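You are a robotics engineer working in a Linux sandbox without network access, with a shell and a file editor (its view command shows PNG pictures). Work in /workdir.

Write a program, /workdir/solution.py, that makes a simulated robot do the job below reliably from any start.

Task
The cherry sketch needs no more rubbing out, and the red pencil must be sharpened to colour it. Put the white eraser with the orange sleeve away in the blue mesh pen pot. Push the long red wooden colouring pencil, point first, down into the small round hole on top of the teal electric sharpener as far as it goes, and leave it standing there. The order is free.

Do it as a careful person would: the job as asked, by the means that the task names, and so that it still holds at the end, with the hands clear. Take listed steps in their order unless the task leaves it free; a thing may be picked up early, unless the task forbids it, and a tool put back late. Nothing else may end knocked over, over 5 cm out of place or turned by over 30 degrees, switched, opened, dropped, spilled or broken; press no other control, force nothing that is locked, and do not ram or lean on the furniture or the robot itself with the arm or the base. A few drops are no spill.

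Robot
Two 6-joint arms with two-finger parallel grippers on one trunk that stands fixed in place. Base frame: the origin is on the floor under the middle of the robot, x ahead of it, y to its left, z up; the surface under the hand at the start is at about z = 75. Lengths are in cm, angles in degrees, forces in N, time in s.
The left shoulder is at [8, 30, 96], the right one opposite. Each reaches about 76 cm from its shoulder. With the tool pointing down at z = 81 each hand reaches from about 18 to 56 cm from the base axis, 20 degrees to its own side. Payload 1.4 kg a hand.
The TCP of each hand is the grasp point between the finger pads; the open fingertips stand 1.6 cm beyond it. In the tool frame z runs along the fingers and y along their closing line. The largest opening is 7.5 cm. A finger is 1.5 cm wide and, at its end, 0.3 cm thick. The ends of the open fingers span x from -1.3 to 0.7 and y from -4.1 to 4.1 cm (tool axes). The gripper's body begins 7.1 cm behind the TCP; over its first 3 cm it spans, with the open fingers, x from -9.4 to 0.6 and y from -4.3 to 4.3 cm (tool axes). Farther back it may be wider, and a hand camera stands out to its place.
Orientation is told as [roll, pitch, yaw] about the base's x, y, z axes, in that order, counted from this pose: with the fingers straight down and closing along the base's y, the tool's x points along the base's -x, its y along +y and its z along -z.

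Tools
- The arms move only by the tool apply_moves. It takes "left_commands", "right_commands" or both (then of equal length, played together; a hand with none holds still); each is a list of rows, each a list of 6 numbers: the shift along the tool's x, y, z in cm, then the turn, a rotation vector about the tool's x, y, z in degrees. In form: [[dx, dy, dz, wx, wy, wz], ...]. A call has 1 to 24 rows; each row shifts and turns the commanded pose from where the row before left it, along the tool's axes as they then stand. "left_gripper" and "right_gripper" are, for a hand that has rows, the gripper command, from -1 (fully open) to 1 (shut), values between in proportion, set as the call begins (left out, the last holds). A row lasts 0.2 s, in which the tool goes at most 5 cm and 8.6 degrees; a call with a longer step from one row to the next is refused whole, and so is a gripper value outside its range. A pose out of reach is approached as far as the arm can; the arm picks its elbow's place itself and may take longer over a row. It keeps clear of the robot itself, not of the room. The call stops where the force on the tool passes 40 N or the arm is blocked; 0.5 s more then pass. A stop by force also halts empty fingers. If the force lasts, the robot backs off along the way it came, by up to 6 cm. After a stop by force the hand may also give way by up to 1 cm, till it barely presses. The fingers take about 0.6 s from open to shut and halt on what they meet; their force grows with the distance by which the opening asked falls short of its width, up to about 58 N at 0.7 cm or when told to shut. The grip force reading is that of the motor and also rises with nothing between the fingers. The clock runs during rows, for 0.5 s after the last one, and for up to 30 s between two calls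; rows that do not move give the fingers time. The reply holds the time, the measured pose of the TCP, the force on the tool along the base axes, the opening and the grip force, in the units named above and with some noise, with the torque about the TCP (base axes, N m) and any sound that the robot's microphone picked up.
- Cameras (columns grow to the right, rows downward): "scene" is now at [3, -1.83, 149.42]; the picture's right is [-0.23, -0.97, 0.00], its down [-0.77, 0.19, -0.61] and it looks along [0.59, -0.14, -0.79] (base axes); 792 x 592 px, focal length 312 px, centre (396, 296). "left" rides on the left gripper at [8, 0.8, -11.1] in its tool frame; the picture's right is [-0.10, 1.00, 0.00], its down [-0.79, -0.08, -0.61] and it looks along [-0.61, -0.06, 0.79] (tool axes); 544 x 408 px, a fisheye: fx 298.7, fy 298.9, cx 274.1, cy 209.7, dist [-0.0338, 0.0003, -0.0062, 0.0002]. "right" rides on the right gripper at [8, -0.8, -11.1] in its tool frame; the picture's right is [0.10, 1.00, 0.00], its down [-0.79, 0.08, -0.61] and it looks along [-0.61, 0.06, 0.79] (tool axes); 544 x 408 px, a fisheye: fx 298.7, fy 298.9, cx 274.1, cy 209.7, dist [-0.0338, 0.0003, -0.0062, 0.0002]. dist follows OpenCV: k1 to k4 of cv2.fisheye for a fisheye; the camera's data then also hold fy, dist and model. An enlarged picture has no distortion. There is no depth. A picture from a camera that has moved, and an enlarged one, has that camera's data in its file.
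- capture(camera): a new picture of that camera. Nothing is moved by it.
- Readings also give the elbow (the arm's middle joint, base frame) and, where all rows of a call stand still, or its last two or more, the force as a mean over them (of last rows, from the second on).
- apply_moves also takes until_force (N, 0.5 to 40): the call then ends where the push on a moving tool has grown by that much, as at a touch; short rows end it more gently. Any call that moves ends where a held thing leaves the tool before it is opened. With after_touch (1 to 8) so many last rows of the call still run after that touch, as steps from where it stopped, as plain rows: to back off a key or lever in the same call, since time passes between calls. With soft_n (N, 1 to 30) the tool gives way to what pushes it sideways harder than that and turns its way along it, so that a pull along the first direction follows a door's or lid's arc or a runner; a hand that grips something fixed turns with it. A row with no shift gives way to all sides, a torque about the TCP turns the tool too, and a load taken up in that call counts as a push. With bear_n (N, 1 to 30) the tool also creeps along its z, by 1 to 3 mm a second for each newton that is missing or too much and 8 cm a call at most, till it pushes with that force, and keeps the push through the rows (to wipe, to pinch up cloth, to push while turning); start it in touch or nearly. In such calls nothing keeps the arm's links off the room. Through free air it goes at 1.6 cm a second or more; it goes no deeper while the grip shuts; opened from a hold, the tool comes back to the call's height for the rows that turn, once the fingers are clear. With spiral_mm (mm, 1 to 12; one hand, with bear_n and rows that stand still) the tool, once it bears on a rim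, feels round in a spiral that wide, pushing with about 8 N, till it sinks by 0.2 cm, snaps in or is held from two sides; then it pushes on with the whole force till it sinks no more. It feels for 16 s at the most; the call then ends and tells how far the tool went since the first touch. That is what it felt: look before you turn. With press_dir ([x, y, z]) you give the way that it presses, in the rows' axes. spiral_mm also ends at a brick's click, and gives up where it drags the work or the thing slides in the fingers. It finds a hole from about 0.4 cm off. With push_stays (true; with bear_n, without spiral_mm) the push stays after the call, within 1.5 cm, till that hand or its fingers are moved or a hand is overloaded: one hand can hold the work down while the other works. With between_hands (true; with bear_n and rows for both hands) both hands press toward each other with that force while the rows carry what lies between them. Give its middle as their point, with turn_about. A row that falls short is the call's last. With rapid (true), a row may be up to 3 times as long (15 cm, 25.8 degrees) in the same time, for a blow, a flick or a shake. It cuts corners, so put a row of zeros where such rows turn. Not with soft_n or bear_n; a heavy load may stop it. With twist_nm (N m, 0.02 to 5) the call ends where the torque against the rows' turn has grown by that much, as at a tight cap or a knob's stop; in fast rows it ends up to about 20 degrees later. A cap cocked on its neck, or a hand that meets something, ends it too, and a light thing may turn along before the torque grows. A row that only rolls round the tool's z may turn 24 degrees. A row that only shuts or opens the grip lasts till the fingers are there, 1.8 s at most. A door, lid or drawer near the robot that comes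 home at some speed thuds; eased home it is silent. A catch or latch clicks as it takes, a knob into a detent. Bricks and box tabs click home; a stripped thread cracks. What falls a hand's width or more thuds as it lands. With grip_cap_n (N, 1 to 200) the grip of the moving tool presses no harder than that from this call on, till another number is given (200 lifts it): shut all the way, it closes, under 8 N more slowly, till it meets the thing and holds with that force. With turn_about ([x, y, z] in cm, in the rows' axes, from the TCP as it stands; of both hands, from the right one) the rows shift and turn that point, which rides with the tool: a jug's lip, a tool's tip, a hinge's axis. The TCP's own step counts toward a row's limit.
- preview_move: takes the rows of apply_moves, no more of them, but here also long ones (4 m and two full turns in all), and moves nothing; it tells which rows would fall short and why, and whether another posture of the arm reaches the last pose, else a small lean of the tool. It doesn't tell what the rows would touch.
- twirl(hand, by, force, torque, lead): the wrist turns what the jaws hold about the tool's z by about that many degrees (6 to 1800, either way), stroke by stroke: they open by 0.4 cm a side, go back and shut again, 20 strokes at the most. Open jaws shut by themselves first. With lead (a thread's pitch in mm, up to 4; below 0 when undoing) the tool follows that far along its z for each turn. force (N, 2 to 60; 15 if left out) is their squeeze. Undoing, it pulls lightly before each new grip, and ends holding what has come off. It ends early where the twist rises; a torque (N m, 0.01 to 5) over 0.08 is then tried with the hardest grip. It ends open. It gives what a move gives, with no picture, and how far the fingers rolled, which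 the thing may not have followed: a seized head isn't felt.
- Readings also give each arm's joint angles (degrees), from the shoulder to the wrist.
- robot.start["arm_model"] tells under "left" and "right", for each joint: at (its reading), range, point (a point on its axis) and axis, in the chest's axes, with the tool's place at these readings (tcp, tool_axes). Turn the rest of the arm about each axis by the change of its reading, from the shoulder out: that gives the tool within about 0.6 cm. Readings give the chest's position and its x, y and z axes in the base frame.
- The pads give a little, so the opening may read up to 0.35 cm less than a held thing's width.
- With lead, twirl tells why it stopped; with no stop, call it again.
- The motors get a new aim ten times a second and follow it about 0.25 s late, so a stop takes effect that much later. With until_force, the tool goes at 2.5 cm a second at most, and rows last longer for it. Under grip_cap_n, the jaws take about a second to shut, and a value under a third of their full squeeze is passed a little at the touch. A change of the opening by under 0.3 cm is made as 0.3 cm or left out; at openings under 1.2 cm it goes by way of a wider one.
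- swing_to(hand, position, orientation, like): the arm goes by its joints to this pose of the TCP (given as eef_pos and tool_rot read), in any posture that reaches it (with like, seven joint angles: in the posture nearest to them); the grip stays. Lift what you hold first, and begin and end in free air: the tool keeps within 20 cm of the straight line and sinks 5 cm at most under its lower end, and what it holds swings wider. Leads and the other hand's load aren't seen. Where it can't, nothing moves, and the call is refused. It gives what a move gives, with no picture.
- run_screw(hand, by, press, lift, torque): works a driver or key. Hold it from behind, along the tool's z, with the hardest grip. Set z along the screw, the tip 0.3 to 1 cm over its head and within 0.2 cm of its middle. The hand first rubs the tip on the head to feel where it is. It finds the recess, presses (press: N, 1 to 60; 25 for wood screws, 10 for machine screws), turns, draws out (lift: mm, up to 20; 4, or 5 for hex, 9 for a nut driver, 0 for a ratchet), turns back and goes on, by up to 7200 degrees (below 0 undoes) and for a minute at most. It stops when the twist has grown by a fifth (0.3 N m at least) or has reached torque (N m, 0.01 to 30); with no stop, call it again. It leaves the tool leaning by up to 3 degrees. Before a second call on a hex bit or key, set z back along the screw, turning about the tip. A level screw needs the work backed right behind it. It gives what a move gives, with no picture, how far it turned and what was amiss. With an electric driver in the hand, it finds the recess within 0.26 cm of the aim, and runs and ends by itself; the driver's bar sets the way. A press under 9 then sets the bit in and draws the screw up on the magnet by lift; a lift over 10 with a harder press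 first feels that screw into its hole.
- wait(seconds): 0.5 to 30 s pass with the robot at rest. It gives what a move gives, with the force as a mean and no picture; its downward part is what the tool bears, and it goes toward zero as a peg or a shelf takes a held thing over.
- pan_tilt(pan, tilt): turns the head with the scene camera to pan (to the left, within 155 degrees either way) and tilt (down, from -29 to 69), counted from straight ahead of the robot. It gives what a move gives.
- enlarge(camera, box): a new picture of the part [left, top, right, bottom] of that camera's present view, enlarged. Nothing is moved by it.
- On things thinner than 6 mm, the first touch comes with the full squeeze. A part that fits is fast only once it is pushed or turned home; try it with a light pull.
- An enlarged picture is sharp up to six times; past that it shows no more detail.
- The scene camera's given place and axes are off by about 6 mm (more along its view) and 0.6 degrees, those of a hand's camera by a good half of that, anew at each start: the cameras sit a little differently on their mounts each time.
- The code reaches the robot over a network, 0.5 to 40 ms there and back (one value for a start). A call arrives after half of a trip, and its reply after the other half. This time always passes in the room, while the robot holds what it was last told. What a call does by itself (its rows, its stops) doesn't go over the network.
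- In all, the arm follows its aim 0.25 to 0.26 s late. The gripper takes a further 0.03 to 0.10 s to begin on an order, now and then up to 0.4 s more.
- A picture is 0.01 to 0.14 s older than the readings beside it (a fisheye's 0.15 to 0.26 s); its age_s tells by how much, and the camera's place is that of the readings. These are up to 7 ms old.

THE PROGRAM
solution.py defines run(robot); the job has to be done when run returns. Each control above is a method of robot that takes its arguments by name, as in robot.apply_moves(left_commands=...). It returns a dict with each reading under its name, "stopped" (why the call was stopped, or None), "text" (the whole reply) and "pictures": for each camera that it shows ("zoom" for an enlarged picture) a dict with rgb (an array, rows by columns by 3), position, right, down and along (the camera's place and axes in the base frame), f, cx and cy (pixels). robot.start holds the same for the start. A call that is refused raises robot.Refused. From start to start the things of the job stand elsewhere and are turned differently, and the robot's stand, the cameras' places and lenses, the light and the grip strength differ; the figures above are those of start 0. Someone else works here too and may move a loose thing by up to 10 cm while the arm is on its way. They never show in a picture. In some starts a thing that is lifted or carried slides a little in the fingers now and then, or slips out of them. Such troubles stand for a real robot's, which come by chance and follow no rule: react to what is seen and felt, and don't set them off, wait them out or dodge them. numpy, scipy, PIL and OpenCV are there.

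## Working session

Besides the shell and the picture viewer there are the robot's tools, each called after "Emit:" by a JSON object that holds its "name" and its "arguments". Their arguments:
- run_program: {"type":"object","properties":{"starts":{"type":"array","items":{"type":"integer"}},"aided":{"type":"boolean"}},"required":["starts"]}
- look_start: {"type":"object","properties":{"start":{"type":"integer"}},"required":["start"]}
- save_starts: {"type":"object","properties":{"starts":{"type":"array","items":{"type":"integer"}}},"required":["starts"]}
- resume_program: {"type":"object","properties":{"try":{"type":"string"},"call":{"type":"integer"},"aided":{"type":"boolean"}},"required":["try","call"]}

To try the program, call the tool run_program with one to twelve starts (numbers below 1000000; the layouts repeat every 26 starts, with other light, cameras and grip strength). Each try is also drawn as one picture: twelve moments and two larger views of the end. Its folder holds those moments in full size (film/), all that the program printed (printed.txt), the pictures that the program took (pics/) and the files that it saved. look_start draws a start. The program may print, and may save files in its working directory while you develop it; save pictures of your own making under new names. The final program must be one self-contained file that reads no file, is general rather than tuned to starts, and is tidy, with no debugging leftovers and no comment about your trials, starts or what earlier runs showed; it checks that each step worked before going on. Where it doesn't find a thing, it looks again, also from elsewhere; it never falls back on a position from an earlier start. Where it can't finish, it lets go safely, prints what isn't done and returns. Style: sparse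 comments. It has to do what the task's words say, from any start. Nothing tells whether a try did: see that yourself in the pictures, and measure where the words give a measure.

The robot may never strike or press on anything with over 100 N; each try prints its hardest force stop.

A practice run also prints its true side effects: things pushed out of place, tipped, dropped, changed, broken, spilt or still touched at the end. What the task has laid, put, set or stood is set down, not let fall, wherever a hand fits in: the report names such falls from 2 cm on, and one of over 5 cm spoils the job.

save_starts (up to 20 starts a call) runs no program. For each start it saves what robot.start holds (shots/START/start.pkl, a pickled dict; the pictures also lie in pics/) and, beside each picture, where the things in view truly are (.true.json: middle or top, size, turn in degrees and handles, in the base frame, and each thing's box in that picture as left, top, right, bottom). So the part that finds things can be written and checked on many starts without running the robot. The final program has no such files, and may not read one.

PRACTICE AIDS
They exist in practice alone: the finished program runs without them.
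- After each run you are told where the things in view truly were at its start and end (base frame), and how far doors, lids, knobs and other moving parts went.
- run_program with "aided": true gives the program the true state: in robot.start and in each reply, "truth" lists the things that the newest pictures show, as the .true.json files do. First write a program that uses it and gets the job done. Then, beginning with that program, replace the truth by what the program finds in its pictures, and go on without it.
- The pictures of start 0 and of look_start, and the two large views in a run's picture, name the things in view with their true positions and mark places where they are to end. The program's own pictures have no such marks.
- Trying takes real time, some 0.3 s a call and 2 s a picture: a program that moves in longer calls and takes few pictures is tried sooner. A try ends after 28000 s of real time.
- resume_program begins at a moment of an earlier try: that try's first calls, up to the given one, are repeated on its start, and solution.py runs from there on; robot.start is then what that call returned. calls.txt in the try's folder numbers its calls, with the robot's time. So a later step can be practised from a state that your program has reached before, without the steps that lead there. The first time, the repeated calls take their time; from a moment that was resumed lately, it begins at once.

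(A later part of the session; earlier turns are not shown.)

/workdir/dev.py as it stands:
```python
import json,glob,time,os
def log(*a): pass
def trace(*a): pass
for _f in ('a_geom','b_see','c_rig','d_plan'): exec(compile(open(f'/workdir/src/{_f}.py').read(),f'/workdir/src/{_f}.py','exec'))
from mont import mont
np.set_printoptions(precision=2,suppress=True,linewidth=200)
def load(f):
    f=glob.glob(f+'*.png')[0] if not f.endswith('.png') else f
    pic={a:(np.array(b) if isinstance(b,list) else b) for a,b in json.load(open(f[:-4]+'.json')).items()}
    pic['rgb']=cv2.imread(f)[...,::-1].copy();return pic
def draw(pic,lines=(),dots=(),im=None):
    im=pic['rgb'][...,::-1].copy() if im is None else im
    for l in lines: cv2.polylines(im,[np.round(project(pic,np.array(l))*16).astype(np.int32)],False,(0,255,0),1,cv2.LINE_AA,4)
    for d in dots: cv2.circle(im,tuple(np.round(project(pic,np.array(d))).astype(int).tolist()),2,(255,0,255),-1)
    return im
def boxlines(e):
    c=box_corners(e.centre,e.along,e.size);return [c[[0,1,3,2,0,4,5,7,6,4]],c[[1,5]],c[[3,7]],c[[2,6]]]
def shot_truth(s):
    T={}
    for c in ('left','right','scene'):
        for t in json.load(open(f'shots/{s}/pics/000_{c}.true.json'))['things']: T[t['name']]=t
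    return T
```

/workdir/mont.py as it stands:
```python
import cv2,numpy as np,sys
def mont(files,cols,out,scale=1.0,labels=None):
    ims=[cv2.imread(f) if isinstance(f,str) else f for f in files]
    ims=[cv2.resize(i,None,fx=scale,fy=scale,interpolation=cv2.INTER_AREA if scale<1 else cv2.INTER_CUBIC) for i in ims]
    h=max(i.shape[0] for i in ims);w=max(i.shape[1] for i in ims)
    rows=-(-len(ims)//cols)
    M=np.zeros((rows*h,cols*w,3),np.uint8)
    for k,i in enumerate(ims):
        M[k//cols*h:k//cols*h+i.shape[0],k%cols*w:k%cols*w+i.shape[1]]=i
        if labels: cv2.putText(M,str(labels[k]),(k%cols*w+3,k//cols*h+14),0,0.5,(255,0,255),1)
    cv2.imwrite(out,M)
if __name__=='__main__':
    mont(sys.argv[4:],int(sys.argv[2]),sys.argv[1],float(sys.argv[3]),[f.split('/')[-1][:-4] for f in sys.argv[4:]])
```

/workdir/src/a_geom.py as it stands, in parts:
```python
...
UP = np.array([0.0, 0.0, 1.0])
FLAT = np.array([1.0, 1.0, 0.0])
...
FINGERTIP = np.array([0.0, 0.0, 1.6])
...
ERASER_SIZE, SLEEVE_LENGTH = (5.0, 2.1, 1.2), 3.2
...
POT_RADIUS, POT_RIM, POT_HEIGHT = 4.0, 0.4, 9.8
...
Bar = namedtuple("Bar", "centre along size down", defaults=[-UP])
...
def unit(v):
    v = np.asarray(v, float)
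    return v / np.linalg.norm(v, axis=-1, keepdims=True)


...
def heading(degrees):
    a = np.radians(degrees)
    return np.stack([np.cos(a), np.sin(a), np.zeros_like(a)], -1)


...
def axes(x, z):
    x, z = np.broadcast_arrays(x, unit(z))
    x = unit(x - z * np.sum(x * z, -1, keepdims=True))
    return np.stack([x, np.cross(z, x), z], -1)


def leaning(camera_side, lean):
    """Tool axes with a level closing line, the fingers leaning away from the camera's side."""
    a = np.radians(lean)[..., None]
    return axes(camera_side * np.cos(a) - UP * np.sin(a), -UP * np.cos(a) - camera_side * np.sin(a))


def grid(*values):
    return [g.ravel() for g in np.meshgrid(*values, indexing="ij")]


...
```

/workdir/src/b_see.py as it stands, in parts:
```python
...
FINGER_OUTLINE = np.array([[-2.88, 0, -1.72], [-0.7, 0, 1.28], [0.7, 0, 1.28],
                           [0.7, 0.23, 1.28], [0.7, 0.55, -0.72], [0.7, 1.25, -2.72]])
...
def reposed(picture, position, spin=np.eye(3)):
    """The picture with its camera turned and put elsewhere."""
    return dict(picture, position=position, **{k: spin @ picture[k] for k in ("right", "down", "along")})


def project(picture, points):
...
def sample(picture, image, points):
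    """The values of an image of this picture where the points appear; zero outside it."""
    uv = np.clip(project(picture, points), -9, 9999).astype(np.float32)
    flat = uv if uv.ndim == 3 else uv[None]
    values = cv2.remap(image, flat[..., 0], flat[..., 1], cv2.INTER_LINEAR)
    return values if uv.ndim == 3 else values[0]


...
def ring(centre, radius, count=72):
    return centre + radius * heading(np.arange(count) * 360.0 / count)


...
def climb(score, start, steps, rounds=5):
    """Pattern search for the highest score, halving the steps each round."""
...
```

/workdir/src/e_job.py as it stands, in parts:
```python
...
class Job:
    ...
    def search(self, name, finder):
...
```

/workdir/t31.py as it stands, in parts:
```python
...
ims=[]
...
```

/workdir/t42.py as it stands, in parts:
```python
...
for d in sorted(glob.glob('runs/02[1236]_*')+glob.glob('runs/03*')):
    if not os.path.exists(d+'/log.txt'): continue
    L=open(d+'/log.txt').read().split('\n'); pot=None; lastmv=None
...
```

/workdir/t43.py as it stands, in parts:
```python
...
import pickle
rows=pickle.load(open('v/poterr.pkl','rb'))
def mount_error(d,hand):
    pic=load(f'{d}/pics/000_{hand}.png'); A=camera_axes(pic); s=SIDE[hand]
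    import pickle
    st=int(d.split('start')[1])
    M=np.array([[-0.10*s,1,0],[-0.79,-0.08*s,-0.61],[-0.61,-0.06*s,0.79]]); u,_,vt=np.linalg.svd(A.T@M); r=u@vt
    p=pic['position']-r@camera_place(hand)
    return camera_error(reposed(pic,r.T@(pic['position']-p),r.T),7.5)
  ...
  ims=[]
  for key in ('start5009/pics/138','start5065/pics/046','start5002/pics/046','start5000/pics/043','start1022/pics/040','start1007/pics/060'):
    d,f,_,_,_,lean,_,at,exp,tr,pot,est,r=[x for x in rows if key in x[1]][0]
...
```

View /workdir/v/a.png

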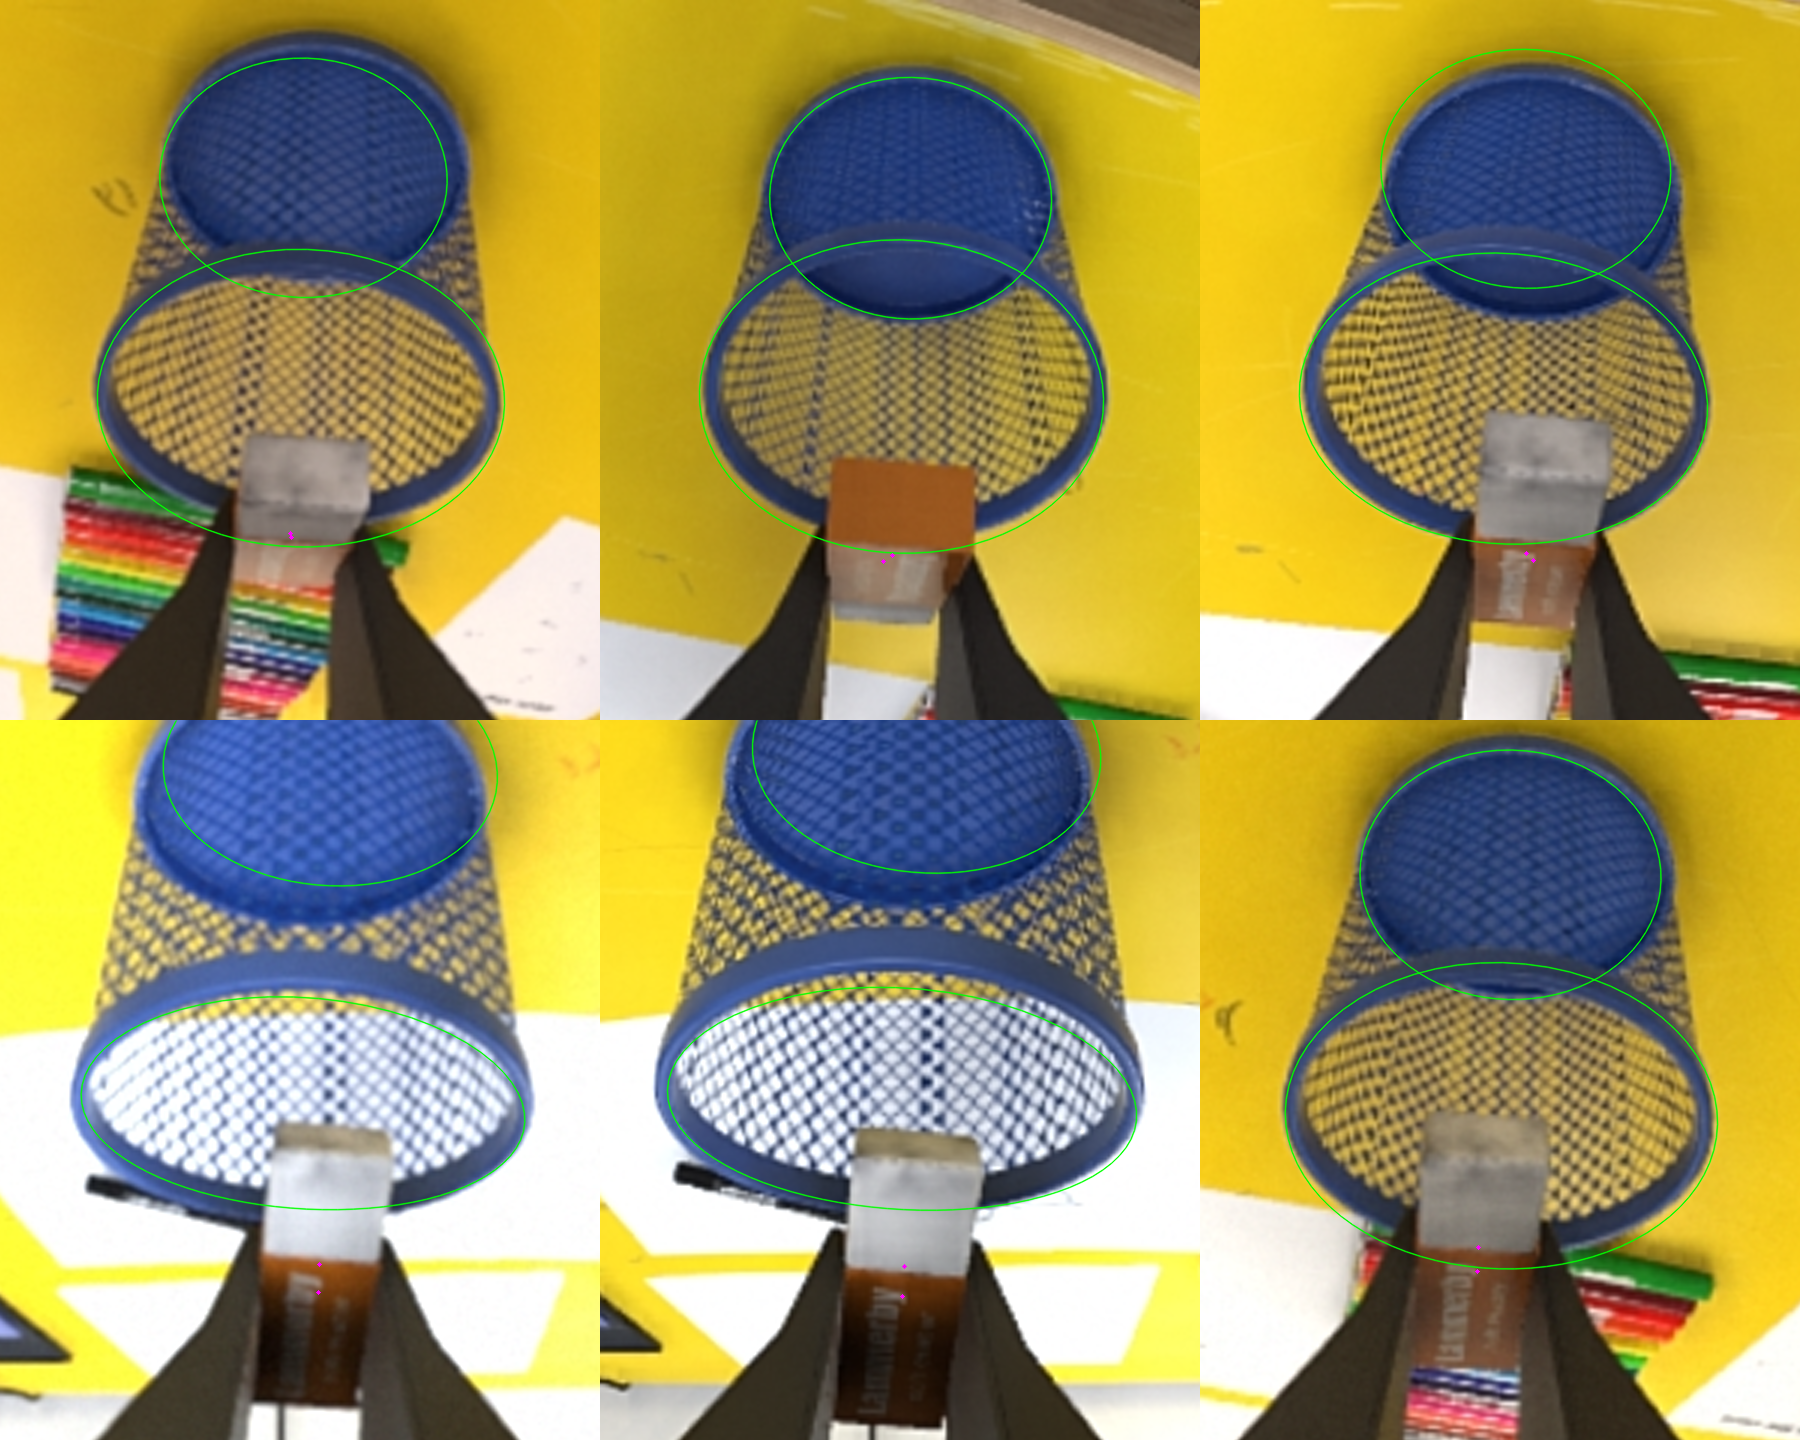

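```bash
cd /workdir && cat > t44.py <<'E'
from dev import *
import pickle,sys
from t43 import mount_error
rows=pickle.load(open('v/poterr.pkl','rb'))
def blueness_of(picture):
    rgb = cv2.GaussianBlur(picture["rgb"].astype(np.float32), (0, 0), 0.6)
    return np.clip((rgb[..., 2] - rgb[..., :2].max(-1)) / (rgb[..., 2] + 20), -0.06, 0.2)
def fit(picture,pot,R=4.0,RB=4.0):
    blue=blueness_of(picture)
    rgb = cv2.GaussianBlur(picture["rgb"].astype(np.float32), (0, 0), 0.7)
    blue=np.clip((rgb[...,2]-rgb[...,:2].mean(-1))/(rgb.max(-1)+20),-0.3,0.3)
    away=np.degrees(np.arctan2(*(pot-picture['position'])[1::-1]))
    a=np.linspace(-95,95,60); b=np.linspace(-80,80,40)
    out=np.vstack([heading(away+a),-heading(away+b)])
    edge=np.vstack([R*out[:60]-0.1*UP,RB*out[60:]-(POT_HEIGHT-0.05)*UP])
    moves=axes(UP,pot-picture['position']).T
    def pose(k): return pot+k[:3]@moves, Rotation.from_rotvec([k[3],k[4],0],degrees=True).as_matrix()
    def score(k,d):
        c,t=pose(k)
        i,o=(sample(picture,blue,c+(edge+s*d*out)@t.T) for s in(-1,1))
        return (np.maximum(i-o,0)*(i>0)*(o!=0)).mean()-0.0002*(k[3]**2+k[4]**2)/16
    k=max(([0,0,0,x,y] for x,y in zip(*grid(*[np.arange(-9.,10,3)]*2))),key=lambda k:score(np.array(k,float),0.3))
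    for d in (0.3,0.12):
        k,s=climb(lambda k:score(k,d),k,(0.15,0.15,0.3,1.5,1.5),4)
    return *pose(k),s,k
res=[];ims=[]
ME={}
for d,f,e0,e1,e2,lean,more,at,exp,tr,pot,est,r in rows:
    pic=load(f[:-5]+'.png'); hand='left' if 'left' in os.path.basename(f) else 'right'
    if (d,hand) not in ME: ME[d,hand]=mount_error(d,hand)
    pic=reposed(pic,pic['position']+r@ME[d,hand])
    c,t,s,k=fit(pic,est)
    side=unit(r[:,0]*FLAT); F=np.array([side,np.cross(UP,side),UP])
    true=pot+[0,0,4.9]-tr
    e=F@(c-exp-true); e2_=F@(t.T@(c-exp)-true)
    res.append([e0,e1,e2,*e,*e2_,more])
    if not more: print(d[5:],lean,np.array([e0,e1,e2]),e,e2_,'tilt',F@Rotation.from_matrix(t).as_rotvec(degrees=True),'%.2f'%s,ME[d,hand])
    if any(key in f for key in ('start5009/pics/138','start5065/pics/046','start5002/pics/046','start5000/pics/043','start1022/pics/040','start1007/pics/060')):
        big=dict(pic,rgb=cv2.resize(pic['rgb'],None,fx=3,fy=3,interpolation=cv2.INTER_CUBIC),**{k:pic[k]*3 for k in('f','fy','cx','cy')})
        cl=lambda x:np.vstack([x,x[:1]])
        im=draw(big,[cl(c+ring(0*UP,4.0)@t.T),cl(c+ring(-UP*9.8,4.0)@t.T)],[exp,at+r@FINGERTIP])
        u=project(big,est).astype(int); x0=int(np.clip(u[0]-300,0,1032)); y0=int(np.clip(u[1]-520,0,500))
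        ims.append(im[y0:y0+720,x0:x0+600])
cv2.imwrite('v/a.png',np.vstack([np.hstack(ims[:3]),np.hstack(ims[3:])]))
a=np.array(res);a=a[a[:,-1]==0];print(a.mean(0));print(a.std(0))
E
python3 t44.py
```

```text
021_start52 20.0 [0.72 0.14 0.17] [0.91 0.05 0.16] [0.9  0.05 0.15] tilt [-0.03 -0.18  0.  ] 0.48 [ 0.53  0.31 -0.43]
021_start54 20.0 [ 0.52 -0.08  0.22] [ 0.64 -0.08  0.21] [0.86 0.   0.25] tilt [-1.25  3.65  0.  ] 0.47 [ 0.25 -0.33  0.49]
021_start62 20.0 [0.73 0.19 0.2 ] [0.81 0.12 0.12] [0.98 0.18 0.18] tilt [-1.47  3.76  0.  ] 0.46 [0.2  0.07 0.3 ]
021_start64 15.0 [ 0.76 -0.04  0.9 ] [0.67 0.01 0.73] [0.76 0.11 0.75] tilt [-1.45  1.27  0.  ] 0.49 [ 0.49  0.13 -0.37]
021_start66 20.0 [ 0.56 -0.03  0.41] [0.52 0.03 0.24] [0.59 0.07 0.25] tilt [-0.73  1.27  0.  ] 0.47 [-0.33 -0.14  0.18]
021_start67 20.0 [0.71 0.1  0.33] [0.68 0.1  0.09] [0.8  0.   0.09] tilt [1.68 2.26 0.  ] 0.45 [ 0.6  -0.04 -0.25]
021_start81 20.0 [ 0.72 -0.09  0.1 ] [ 1.1  -0.08  0.14] [1.27 0.02 0.2 ] tilt [-2.27  3.55  0.  ] 0.39 [ 0.28 -0.05 -0.32]
021_start98 25.0 [0.8  0.39 1.03] [0.76 0.31 0.86] [0.99 0.37 0.87] tilt [-1.15  4.49  0.  ] 0.47 [-0.1   0.13 -0.54]
022_start1006 30.0 [ 0.02 -0.11  0.05] [ 0.02 -0.05 -0.02] [ 0.39  0.06 -0.02] tilt [-1.95  6.42  0.  ] 0.34 [ 0.06 -0.05  0.04]
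022_start1007 20.0 [ 0.93 -0.03  0.15] [ 0.86  0.06 -0.05] [ 0.72  0.12 -0.05] tilt [-1.18 -2.46  0.  ] 0.41 [0.14 0.22 0.12]
022_start1009 20.0 [0.57 0.18 0.23] [0.66 0.13 0.1 ] [0.6  0.07 0.09] tilt [ 0.8 -0.9  0. ] 0.40 [-0.31  0.07 -0.16]
022_start1010 20.0 [-0.1  -0.14  0.36] [ 0.06 -0.08  0.31] [ 0.32 -0.    0.34] tilt [-1.21  3.84  0.  ] 0.45 [-0.27 -0.29 -0.11]
022_start1012 20.0 [0.73 0.13 0.36] [0.88 0.1  0.25] [0.99 0.02 0.26] tilt [1.82 2.61 0.  ] 0.34 [0.33 0.07 0.05]
022_start1013 20.0 [ 0.73 -0.19  0.28] [ 0.67 -0.15  0.08] [ 0.65 -0.04  0.1 ] tilt [-1.88 -0.36  0.  ] 0.48 [-0.28  0.13  0.02]
022_start1015 25.0 [ 0.2  -0.28  0.01] [ 0.17 -0.02  0.03] [0.27 0.01 0.  ] tilt [-0.58  2.81  0.  ] 0.32 [-0.14  0.11  0.69]
022_start1018 20.0 [0.31 0.02 0.25] [ 0.54 -0.05  0.25] [0.69 0.1  0.26] tilt [-2.84  2.62  0.  ] 0.47 [-0.01  0.1  -0.4 ]
022_start1019 25.0 [0.44 0.31 0.87] [0.79 0.28 0.94] [1.05 0.22 1.  ] tilt [1.12 4.57 0.  ] 0.42 [0.12 0.18 0.45]
022_start1022 40.0 [-0.21  0.08 -0.09] [0.29 0.16 0.17] [0.45 0.06 0.19] tilt [2.06 3.25 0.  ] 0.14 [-0.29 -0.02  0.4 ]
022_start1025 30.0 [ 0.75  0.4  -0.09] [ 0.69  0.38 -0.14] [ 0.36  0.3  -0.1 ] tilt [ 1.11 -4.57  0.  ] 0.21 [ 0.26 -0.18 -0.07]
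022_start1030 40.0 [ 0.86 -0.46  0.03] [ 1.17 -0.43  0.05] [ 1.35 -0.31  0.11] tilt [-2.03  3.15  0.  ] 0.10 [ 0.19 -0.2  -0.57]
023_start2005 20.0 [ 0.86 -0.09  0.11] [ 1.05 -0.1   0.09] [1.13 0.03 0.1 ] tilt [-2.82  1.68  0.  ] 0.40 [-0.21  0.    0.07]
023_start2008 20.0 [ 0.63 -0.17 -0.46] [ 0.87 -0.24 -0.48] [ 1.15 -0.17 -0.4 ] tilt [-1.12  5.19  0.  ] 0.46 [-0.23  0.46  0.01]
023_start2011 15.0 [ 0.38  0.1  -0.12] [ 0.4   0.1  -0.34] [ 0.42  0.15 -0.32] tilt [-0.7   0.32  0.  ] 0.46 [-0.27  0.08  0.66]
023_start2014 20.0 [ 0.28 -0.11  0.12] [ 0.22 -0.03 -0.09] [ 0.41  0.08 -0.09] tilt [-1.58  2.59  0.  ] 0.46 [ 0.62  0.13 -0.27]
023_start2017 20.0 [0.21 0.19 0.19] [ 0.11  0.11 -0.08] [ 0.22  0.   -0.07] tilt [1.69 1.69 0.  ] 0.46 [-0.22 -0.14  0.27]
023_start2021 20.0 [ 0.59 -0.07  0.24] [ 0.35 -0.12  0.11] [ 0.19 -0.08  0.13] tilt [-0.75 -3.    0.  ] 0.36 [ 0.14  0.09 -0.01]
026_start2995 25.0 [0.74 0.28 0.72] [0.89 0.36 0.67] [1.11 0.26 0.72] tilt [1.78 3.89 0.  ] 0.44 [ 0.27 -0.03  0.02]
026_start3001 30.0 [ 0.73  0.47 -0.05] [0.93 0.51 0.17] [0.69 0.45 0.14] tilt [ 0.92 -3.58  0.  ] 0.19 [-0.18  0.03 -0.27]
026_start3003 35.0 [0.8  0.58 0.34] [1.41 0.63 0.85] [1.59 0.63 0.86] tilt [0.01 3.05 0.  ] 0.15 [-0.39  0.17  0.26]
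026_start3007 20.0 [ 1.1  -0.33 -0.13] [ 1.11 -0.4  -0.23] [ 0.85 -0.28 -0.25] tilt [-1.88 -4.04  0.  ] 0.41 [ 0.07 -0.22 -0.16]
031_start5000 40.0 [-0.16  0.18 -0.5 ] [ 0.37  0.12 -0.22] [ 0.77 -0.1  -0.17] tilt [4.28 7.84 0.  ] 0.14 [ 0.06 -0.04 -0.21]
031_start5002 20.0 [ 0.98 -0.06  0.44] [ 0.94 -0.06  0.21] [1.17 0.05 0.23] tilt [-1.67  3.57  0.  ] 0.47 [ 0.37  0.28 -0.3 ]
031_start5009 20.0 [ 1.37 -0.18  0.38] [ 1.02 -0.12  0.08] [ 0.62 -0.02  0.15] tilt [-1.78 -6.92  0.  ] 0.40 [ 0.21 -0.23 -0.86]
031_start5009 20.0 [ 1.33 -0.1   0.12] [ 1.03  0.01 -0.17] [ 0.69  0.12 -0.09] tilt [-2.12 -6.48  0.  ] 0.39 [ 0.21 -0.23 -0.86]
031_start5009 20.0 [ 1.3  -0.15  0.18] [ 0.89 -0.06 -0.17] [ 0.53  0.05 -0.06] tilt [-2.2  -7.04  0.  ] 0.38 [ 0.21 -0.23 -0.86]
031_start5009 20.0 [ 0.84 -0.11  0.16] [ 0.56 -0.02 -0.15] [ 0.21  0.1  -0.07] tilt [-2.03 -6.11  0.  ] 0.40 [ 0.21 -0.23 -0.86]
031_start5017 20.0 [ 0.91 -0.11  0.01] [ 0.99 -0.13 -0.01] [1.07 0.02 0.02] tilt [-2.62  1.51  0.  ] 0.47 [0.22 0.02 0.  ]
031_start5033 20.0 [0.87 0.13 0.22] [ 0.58  0.05 -0.06] [ 0.59 -0.08 -0.06] tilt [2.25 0.2  0.  ] 0.47 [ 0.47 -0.31  0.09]
031_start5034 40.0 [ 0.65 -0.39  0.15] [ 0.75 -0.3   0.19] [ 0.55 -0.19  0.17] tilt [-1.55 -3.02  0.  ] 0.11 [ 0.19 -0.07 -0.37]
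031_start5048 50.0 [ 0.38 -0.   -0.02] [ 0.49 -0.03  0.01] [ 0.59 -0.1   0.01] tilt [1.21 1.76 0.  ] 0.16 [-0.13  0.06  0.23]
031_start5065 15.0 [1.13 0.25 1.01] [1.04 0.15 0.75] [0.91 0.09 0.76] tilt [ 0.82 -1.86  0.  ] 0.46 [-0.1   0.24  0.62]
031_start5094 20.0 [0.41 0.06 0.25] [0.36 0.04 0.14] [ 0.49 -0.02  0.16] tilt [1.3  2.47 0.  ] 0.43 [-0.29  0.22  0.79]
031_start5095 20.0 [ 0.78 -0.08  0.05] [ 0.62 -0.02 -0.16] [ 0.56  0.07 -0.17] tilt [-1.54 -1.03  0.  ] 0.47 [-0.21 -0.06 -0.08]
[0.65 0.02 0.21 0.69 0.03 0.13 0.73 0.06 0.15 0.  ]
[0.36 0.22 0.32 0.32 0.21 0.32 0.33 0.17 0.32 0.  ]
```

View /workdir/v/a.png

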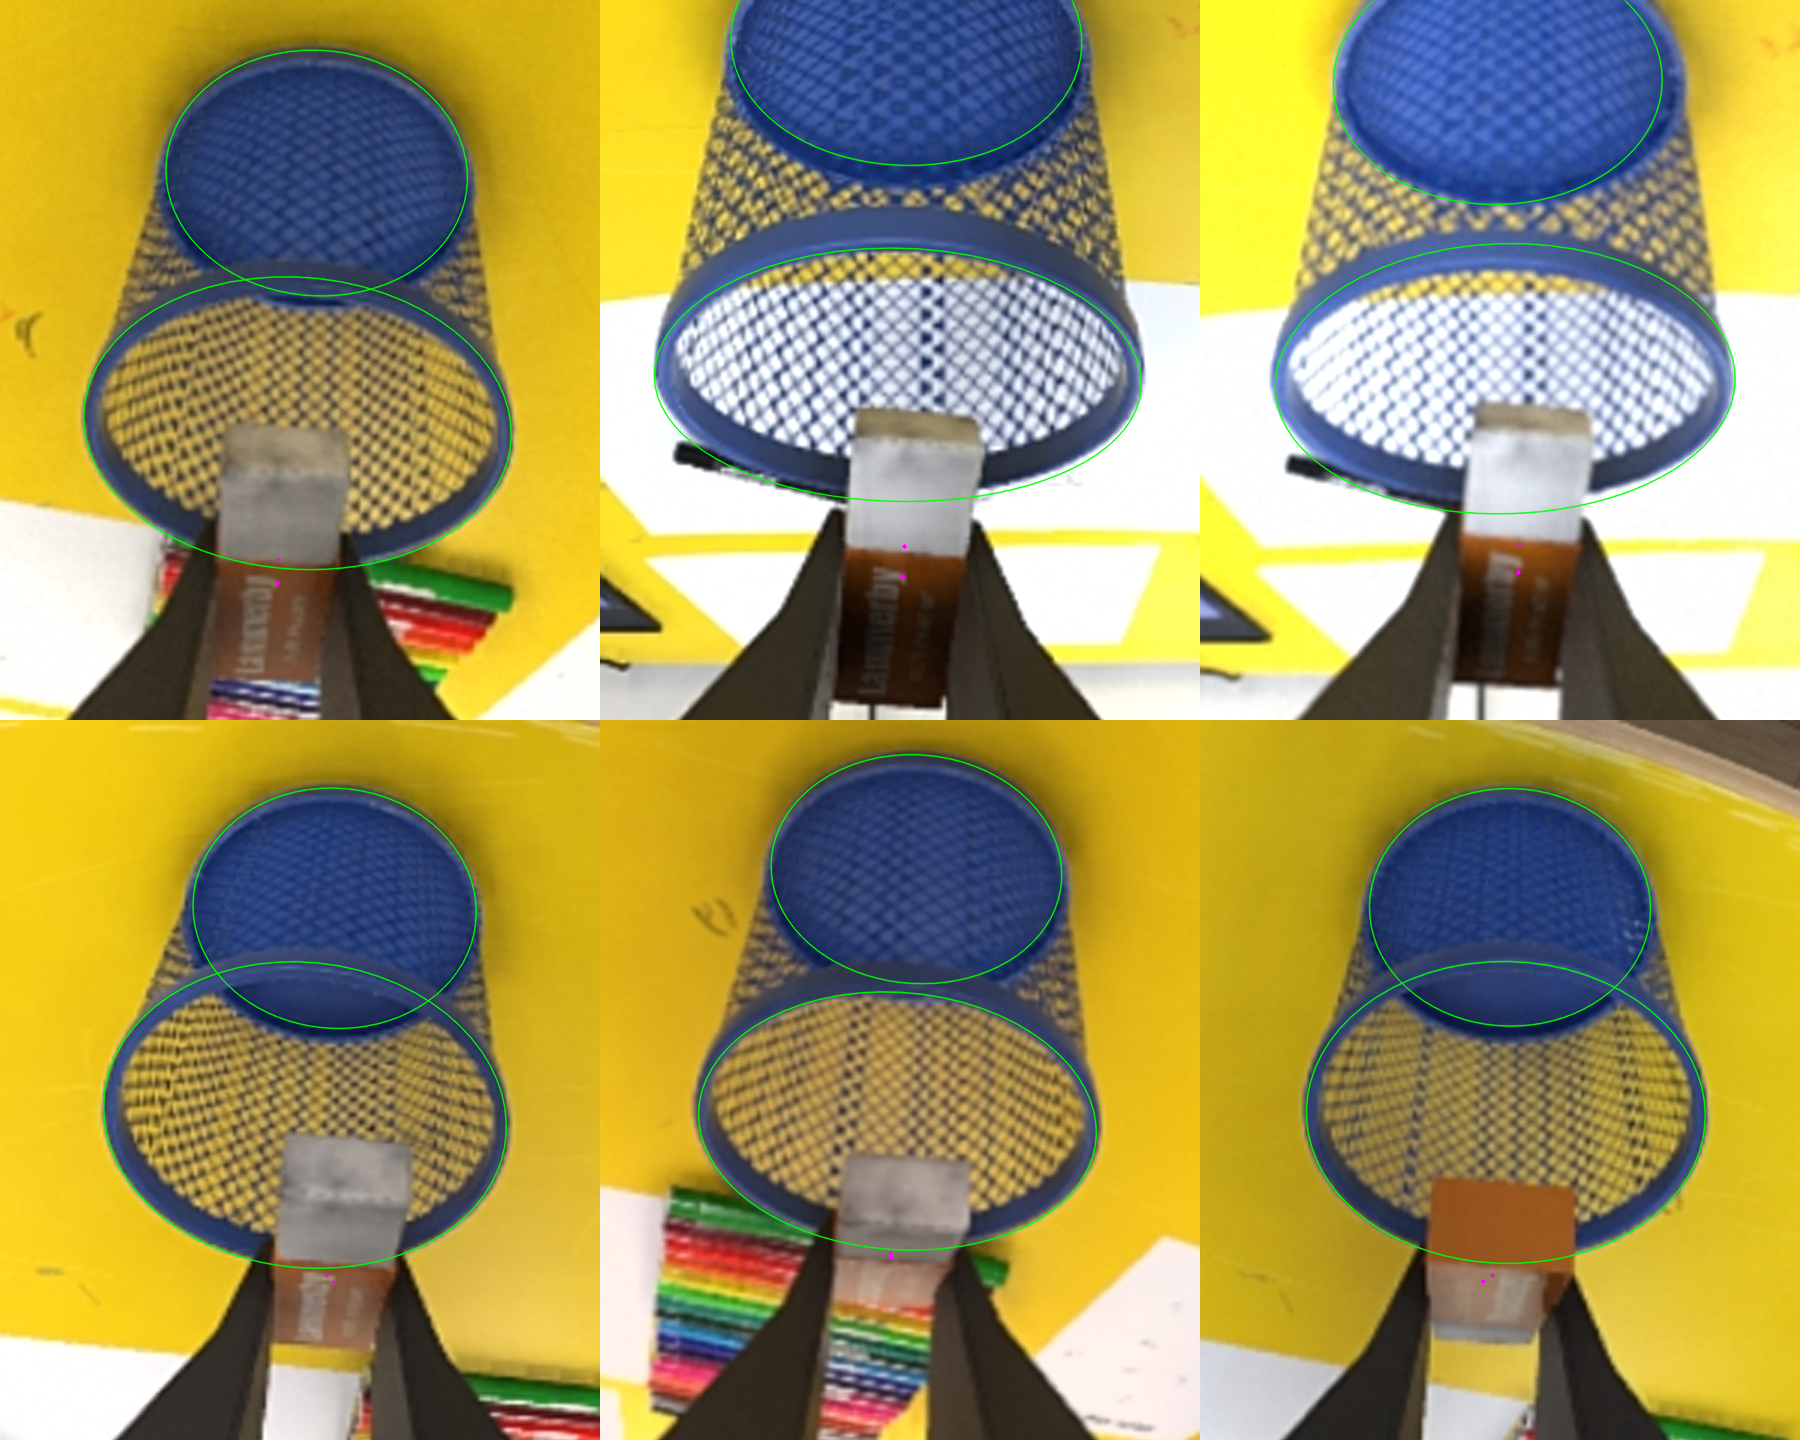

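```bash
cd /workdir && cat > t45.py <<'E'
from dev import *
import pickle,re
from t43 import mount_error
rows=pickle.load(open('v/poterr.pkl','rb'))
cases=[]
for i,(d,f,e0,e1,e2,lean,more,at,exp,tr,pot,est,r) in enumerate(rows):
    if i and rows[i-1][6]: continue     # first look only
    n=int(os.path.basename(f)[:3]); z=f'{d}/pics/{n-1:03d}_zoom.png'
    if not os.path.exists(z): continue
    L=open(d+'/log.txt').read().split('\n')
    key='pot ['; idx=[k for k,l in enumerate(L) if l.startswith('pot [') and '%.2f %.2f %.2f'%tuple(est) in l][0]
    g=[l for l in L[:idx] if l.startswith('grasp')][-1]; gl=float(g.split(']')[1].split()[0])
    hand='left' if 'left' in os.path.basename(f) else 'right'
    me=mount_error(d,hand); pic=load(z); pic=reposed(pic,pic['position']+r@me)
    sq=leaning(X,np.array(gl)); along=r@sq.T@X; down=r@sq.T@-UP
    j=i
    while rows[j][6]: j+=1
    cases.append((d,pic,Bar(exp,along,ERASER_SIZE,down),at,r,gl,rows[j][2:5],me))
pickle.dump([(d,pic,tuple(b),*x) for d,pic,b,*x in cases],open('v/held.pkl','wb'))
ims=[]
for d,pic,b,at,r,gl,e,me in cases[-12:]:
    fr=np.array([b.along,np.cross(b.down,b.along),b.down]); c=b.centre+(np.array(grid(*[(-.5,.5)]*3)).T*b.size)@fr
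    fo=[at+(FINGER_OUTLINE+Y*0.89)*[1,s,1]@r.T for s in(1,-1)]
    im=draw(pic,[c[[0,1,3,2,0,4,5,7,6,4]],c[[1,5]],c[[3,7]],c[[2,6]],*fo]); im=cv2.resize(im,(408,408)) ;cv2.putText(im,'%s e%.1f l%.0f'%(d[14:],e[0],gl),(5,20),0,0.6,(0,0,255),2); ims.append(im)
cv2.imwrite('v/a.png',np.vstack([np.hstack(ims[i:i+4]) for i in(0,4,8)])); print(len(cases))
E
python3 t45.py
```

```text
43
```

View /workdir/v/a.png

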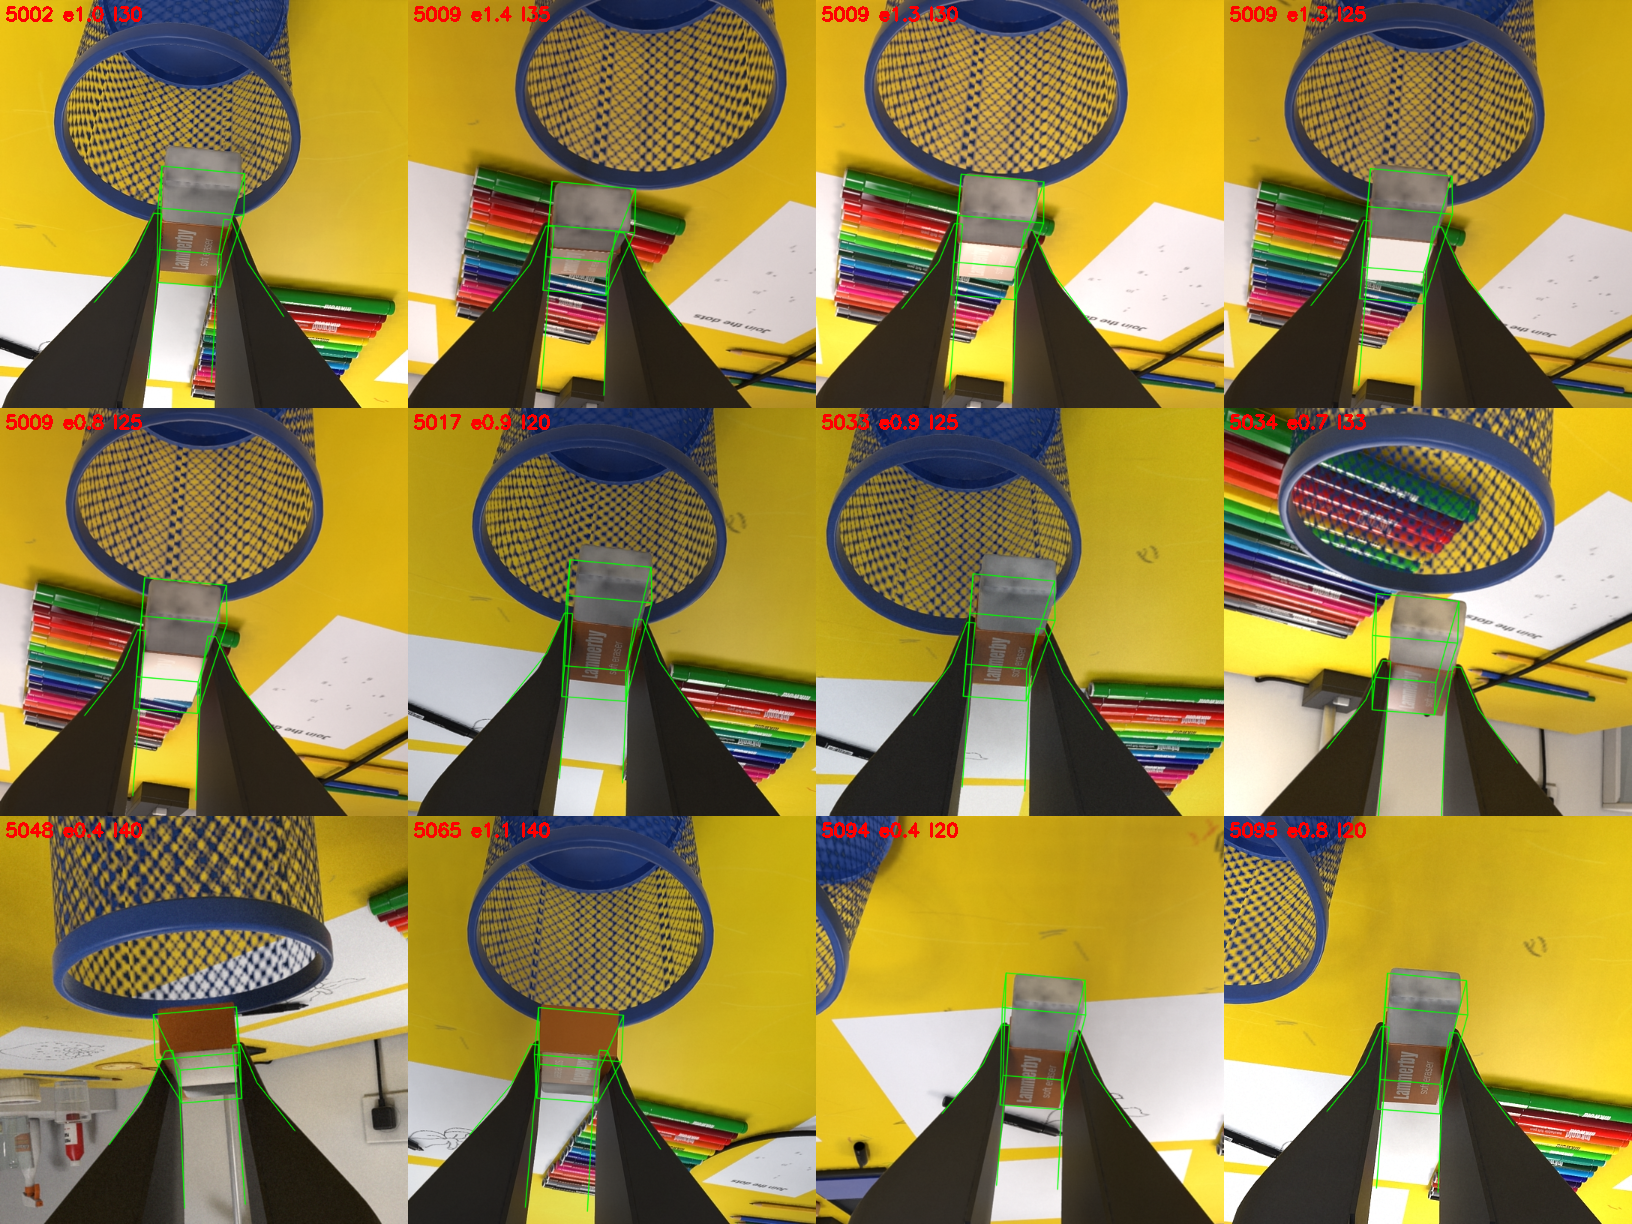

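```bash
cd /workdir && cat > t46.py <<'E'
from dev import *
import pickle,re
def vec(s): return np.array([float(v) for v in re.findall(r'-?\d+\.?\d*',s)])
rows=pickle.load(open('v/poterr.pkl','rb'));out=[]
for i,(d,f,e0,e1,e2,lean,more,at,exp,tr,pot,est,r) in enumerate(rows):
    if more: continue
    L=open(d+'/log.txt').read().split('\n')
    idx=[k for k,l in enumerate(L) if l.startswith('pot [') and '%.2f %.2f %.2f'%tuple(est) in l.split(']')[1]][0]
    gi=[k for k in range(idx) if L[k].startswith('grasp')][-1]; gl=float(L[gi].split(']')[1].split()[0])
    si=[k for k in range(idx) if L[k].startswith('  sight eraser')][-1]
    thing=vec(L[si].split(']')[0]); yaw=float(L[si].split('@')[1].split()[0])
    mv=[l for l in L[si:idx] if l.startswith('     mv')]
    w=[float(re.search(r' w (\S+)',l).group(1)) for l in mv]; k=[j for j,x in enumerate(w) if x<2.3][0]
    pos=lambda l:vec(re.search(r'at (\[[^\]]*\])',l).group(1))
    hover=vec(L[gi].split(']')[0].split('[')[1])
    side=heading(yaw); 
    if side@(vec('6 -30 0')-thing)<0: side=-side
    held=r.T@(exp-at); sq=leaning(side,np.array(gl)); planned=thing-sq@held
    slip=[l for l in L[si:idx] if l.startswith('  held')][-1]
    a,b=(pos(mv[k-1])-planned)@side,(pos(mv[k])-planned)@side
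    out.append((e0,a,b,gl,lean)); print(d[5:],'e %.2f before %.2f after %.2f'%(e0,a,b),gl,lean,slip[13:],'%.2f'%e2)
o=np.array(out);print(o.mean(0),o.std(0));print(np.corrcoef(o.T)[0])
E
python3 t46.py
```

```text
021_start52 e 0.72 before 0.03 after 0.01 10.0 20.0  [0.00 0.00 0.00] 0.17
021_start54 e 0.52 before -0.03 after -0.09 20.0 20.0  [0.00 0.00 0.00] 0.22
021_start62 e 0.73 before -0.18 after -0.39 25.0 20.0  [0.00 0.00 0.00] 0.20
021_start64 e 0.76 before -0.03 after 0.01 0.0 15.0  [0.10 -0.00 0.68] 0.90
021_start66 e 0.56 before -0.04 after -0.16 25.0 20.0  [0.00 0.00 0.00] 0.41
021_start67 e 0.71 before -0.05 after -0.07 30.0 20.0  [0.00 0.00 0.00] 0.33
021_start81 e 0.72 before 0.14 after -0.06 25.0 20.0  [0.00 0.00 0.00] 0.10
021_start98 e 0.80 before -0.02 after -0.11 41.99 25.0  [0.00 0.00 0.00] 1.03
022_start1006 e 0.02 before -0.07 after -0.15 15.0 30.0  [0.00 0.00 0.00] 0.05
022_start1007 e 0.93 before -0.02 after -0.05 10.0 20.0  [0.00 0.00 0.00] 0.15
022_start1009 e 0.57 before 0.02 after -0.00 40.0 20.0  [-0.46 0.00 1.00] 0.23
022_start1010 e -0.10 before -0.67 after -0.78 5.0 20.0  [0.00 0.00 0.00] 0.36
022_start1012 e 0.73 before 0.02 after -0.21 20.0 20.0  [0.00 0.00 0.00] 0.36
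022_start1013 e 0.73 before 0.08 after 0.07 20.0 20.0  [0.00 0.00 0.00] 0.28
022_start1015 e 0.20 before -0.35 after -0.36 20.0 25.0  [0.00 0.00 0.00] 0.01
022_start1018 e 0.31 before -0.03 after -0.03 40.0 20.0  [-0.59 0.00 1.01] 0.25
022_start1019 e 0.44 before -0.24 after -0.24 41.99 25.0  [-0.61 -0.00 0.67] 0.87
022_start1022 e -0.21 before 0.07 after 0.16 5.0 40.0  [0.00 0.00 0.00] -0.09
022_start1025 e 0.75 before -0.10 after -0.14 24.25 30.0  [0.00 0.00 0.00] -0.09
022_start1030 e 0.86 before -0.03 after -0.43 37.36 40.0  [0.00 0.00 0.00] 0.03
023_start2005 e 0.86 before -0.04 after -0.42 20.0 20.0  [0.00 0.00 0.00] 0.11
023_start2008 e 0.63 before -0.00 after -0.31 20.0 20.0  [0.00 0.00 0.00] -0.46
023_start2011 e 0.38 before -0.05 after -0.13 45.0 15.0  [-0.04 0.00 0.81] -0.12
023_start2014 e 0.28 before -0.26 after -0.23 5.0 20.0  [0.00 0.00 0.00] 0.12
023_start2017 e 0.21 before 0.07 after -0.08 10.0 20.0  [0.00 0.00 0.00] 0.19
023_start2021 e 0.59 before 0.01 after 0.05 10.0 20.0  [0.00 0.00 0.00] 0.24
026_start2995 e 0.74 before -0.01 after 0.08 41.99 25.0  [0.00 0.00 0.00] 0.72
026_start3001 e 0.73 before -0.20 after -0.16 24.25 30.0  [0.00 0.00 0.00] -0.05
026_start3003 e 0.80 before -0.53 after -0.62 51.41 35.0  [0.00 0.00 0.00] 0.34
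026_start3007 e 1.10 before -0.14 after -0.25 51.41 20.0  [0.00 0.00 0.00] -0.13
031_start5000 e -0.16 before -0.02 after -0.05 5.0 40.0  [0.00 0.00 0.00] -0.50
031_start5002 e 0.98 before -0.21 after -0.36 30.0 20.0  [0.10 0.00 0.97] 0.44
031_start5009 e 1.37 before 0.13 after -0.24 35.0 20.0  [0.00 0.00 0.00] 0.38
031_start5009 e 1.33 before 0.50 after 0.38 30.0 20.0  [0.00 0.00 0.00] 0.12
031_start5009 e 1.30 before 0.26 after 0.17 25.0 20.0  [0.00 0.00 0.00] 0.18
031_start5009 e 0.84 before 0.43 after 0.26 25.0 20.0  [0.00 0.00 0.00] 0.16
031_start5017 e 0.91 before -0.09 after -0.24 20.0 20.0  [0.00 0.00 0.00] 0.01
031_start5033 e 0.87 before -0.18 after -0.23 25.0 20.0  [0.00 0.00 0.00] 0.22
031_start5034 e 0.65 before 0.02 after -0.11 32.83 40.0  [0.00 0.00 0.00] 0.15
031_start5048 e 0.38 before -0.01 after -0.09 40.0 50.0  [0.00 0.00 0.00] -0.02
031_start5065 e 1.13 before -0.72 after -0.76 40.0 15.0  [-0.36 0.00 0.82] 1.01
031_start5094 e 0.41 before 0.12 after 0.05 20.0 20.0  [0.00 0.00 0.00] 0.25
031_start5095 e 0.78 before 0.05 after 0.02 20.0 20.0  [0.00 0.00 0.00] 0.05
[ 0.65 -0.06 -0.15 25.17 23.72] [ 0.36  0.22  0.23 13.12  7.78]
[ 1.    0.23  0.04  0.41 -0.35]
```

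```bash
cd /workdir && sed -i 's/out.append((e0,a,b,gl,lean));/off=[l for l in mv and L[si:idx] if "lower: off" in l]; off=float(off[0].split()[-1]); out.append((e0,a,b,gl,lean,thing[2]-75.6,off,thing[2]-75.6-off,(thing[2]-75.6-off)*np.tan(np.radians(gl+25))));/; s/slip\[13:\],/out[-1][5:8],/' t46.py && python3 t46.py | sed 's/np.float64//g' | tail -3; python3 - <<'E'
exec(open('/workdir/t46.py').read().replace("print(d[5:]","(d[5:]"))
for x in o: print(x[[0,3,4,5,6]])
E
```

```text
031_start5095 e 0.78 before 0.05 after 0.02 20.0 20.0 ((-0.5), 0.05, (-0.55)) 0.05
[ 0.65 -0.06 -0.15 25.17 23.72 -0.35  0.05 -0.4  -0.54] [ 0.36  0.22  0.23 13.12  7.78  0.48  0.26  0.31  0.43]
[ 1.    0.23  0.04  0.41 -0.35 -0.47 -0.07 -0.65 -0.69]
[ 0.65 -0.06 -0.15 25.17 23.72 -0.35  0.05 -0.4  -0.54] [ 0.36  0.22  0.23 13.12  7.78  0.48  0.26  0.31  0.43]
[ 1.    0.23  0.04  0.41 -0.35 -0.47 -0.07 -0.65 -0.69]
[ 0.72 10.   20.   -0.92 -0.21]
[ 0.52 20.   20.   -0.19  0.15]
[ 0.73 25.   20.    0.1   0.35]
[ 0.76  0.   15.   -0.44 -0.16]
[ 0.56 25.   20.   -0.02  0.1 ]
[ 0.71 30.   20.    0.11  0.54]
[ 0.72 25.   20.   -0.73 -0.13]
[ 0.8  41.99 25.    0.26  0.6 ]
[ 0.02 15.   30.    0.63  0.52]
[ 0.93 10.   20.   -1.02 -0.26]
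[ 0.57 40.   20.    0.    0.12]
[-0.1   5.   20.   -0.03  0.13]
[ 0.73 20.   20.   -0.14  0.14]
[ 0.73 20.   20.   -0.49  0.07]
[ 0.2  20.   25.    0.22  0.02]
[ 0.31 40.   20.   -0.49 -0.27]
[ 0.44 41.99 25.   -0.1   0.36]
[-0.21  5.   40.   -0.17 -0.09]
[ 0.75 24.25 30.   -1.06 -0.43]
[ 0.86 37.36 40.   -1.05 -0.34]
[ 0.86 20.   20.   -0.76 -0.11]
[ 0.63 20.   20.    0.19  0.35]
[ 0.38 45.   15.   -0.01  0.07]
[ 0.28  5.   20.   -0.13 -0.25]
[ 0.21 10.   20.    0.01  0.12]
[ 0.59 10.   20.   -1.08 -0.24]
[ 0.74 41.99 25.   -0.16  0.35]
[ 0.73 24.25 30.   -1.21 -0.43]
[ 0.8  51.41 35.   -0.23 -0.04]
[ 1.1  51.41 20.   -0.23 -0.03]
[-0.16  5.   40.   -0.17 -0.07]
[ 0.98 30.   20.    0.14  0.38]
[ 1.37 35.   20.   -0.81 -0.04]
[ 1.33 30.   20.   -1.05 -0.02]
[ 1.3  25.   20.   -1.07 -0.03]
[ 0.84 25.   20.   -1.01 -0.05]
[ 0.91 20.   20.   -0.62  0.07]
[ 0.87 25.   20.    0.07  0.53]
[ 0.65 32.83 40.   -0.95 -0.29]
[ 0.38 40.   50.    0.29  0.41]
[ 1.13 40.   15.   -0.02  0.09]
[ 0.41 20.   20.   -0.14  0.15]
[ 0.78 20.   20.   -0.5   0.05]
```

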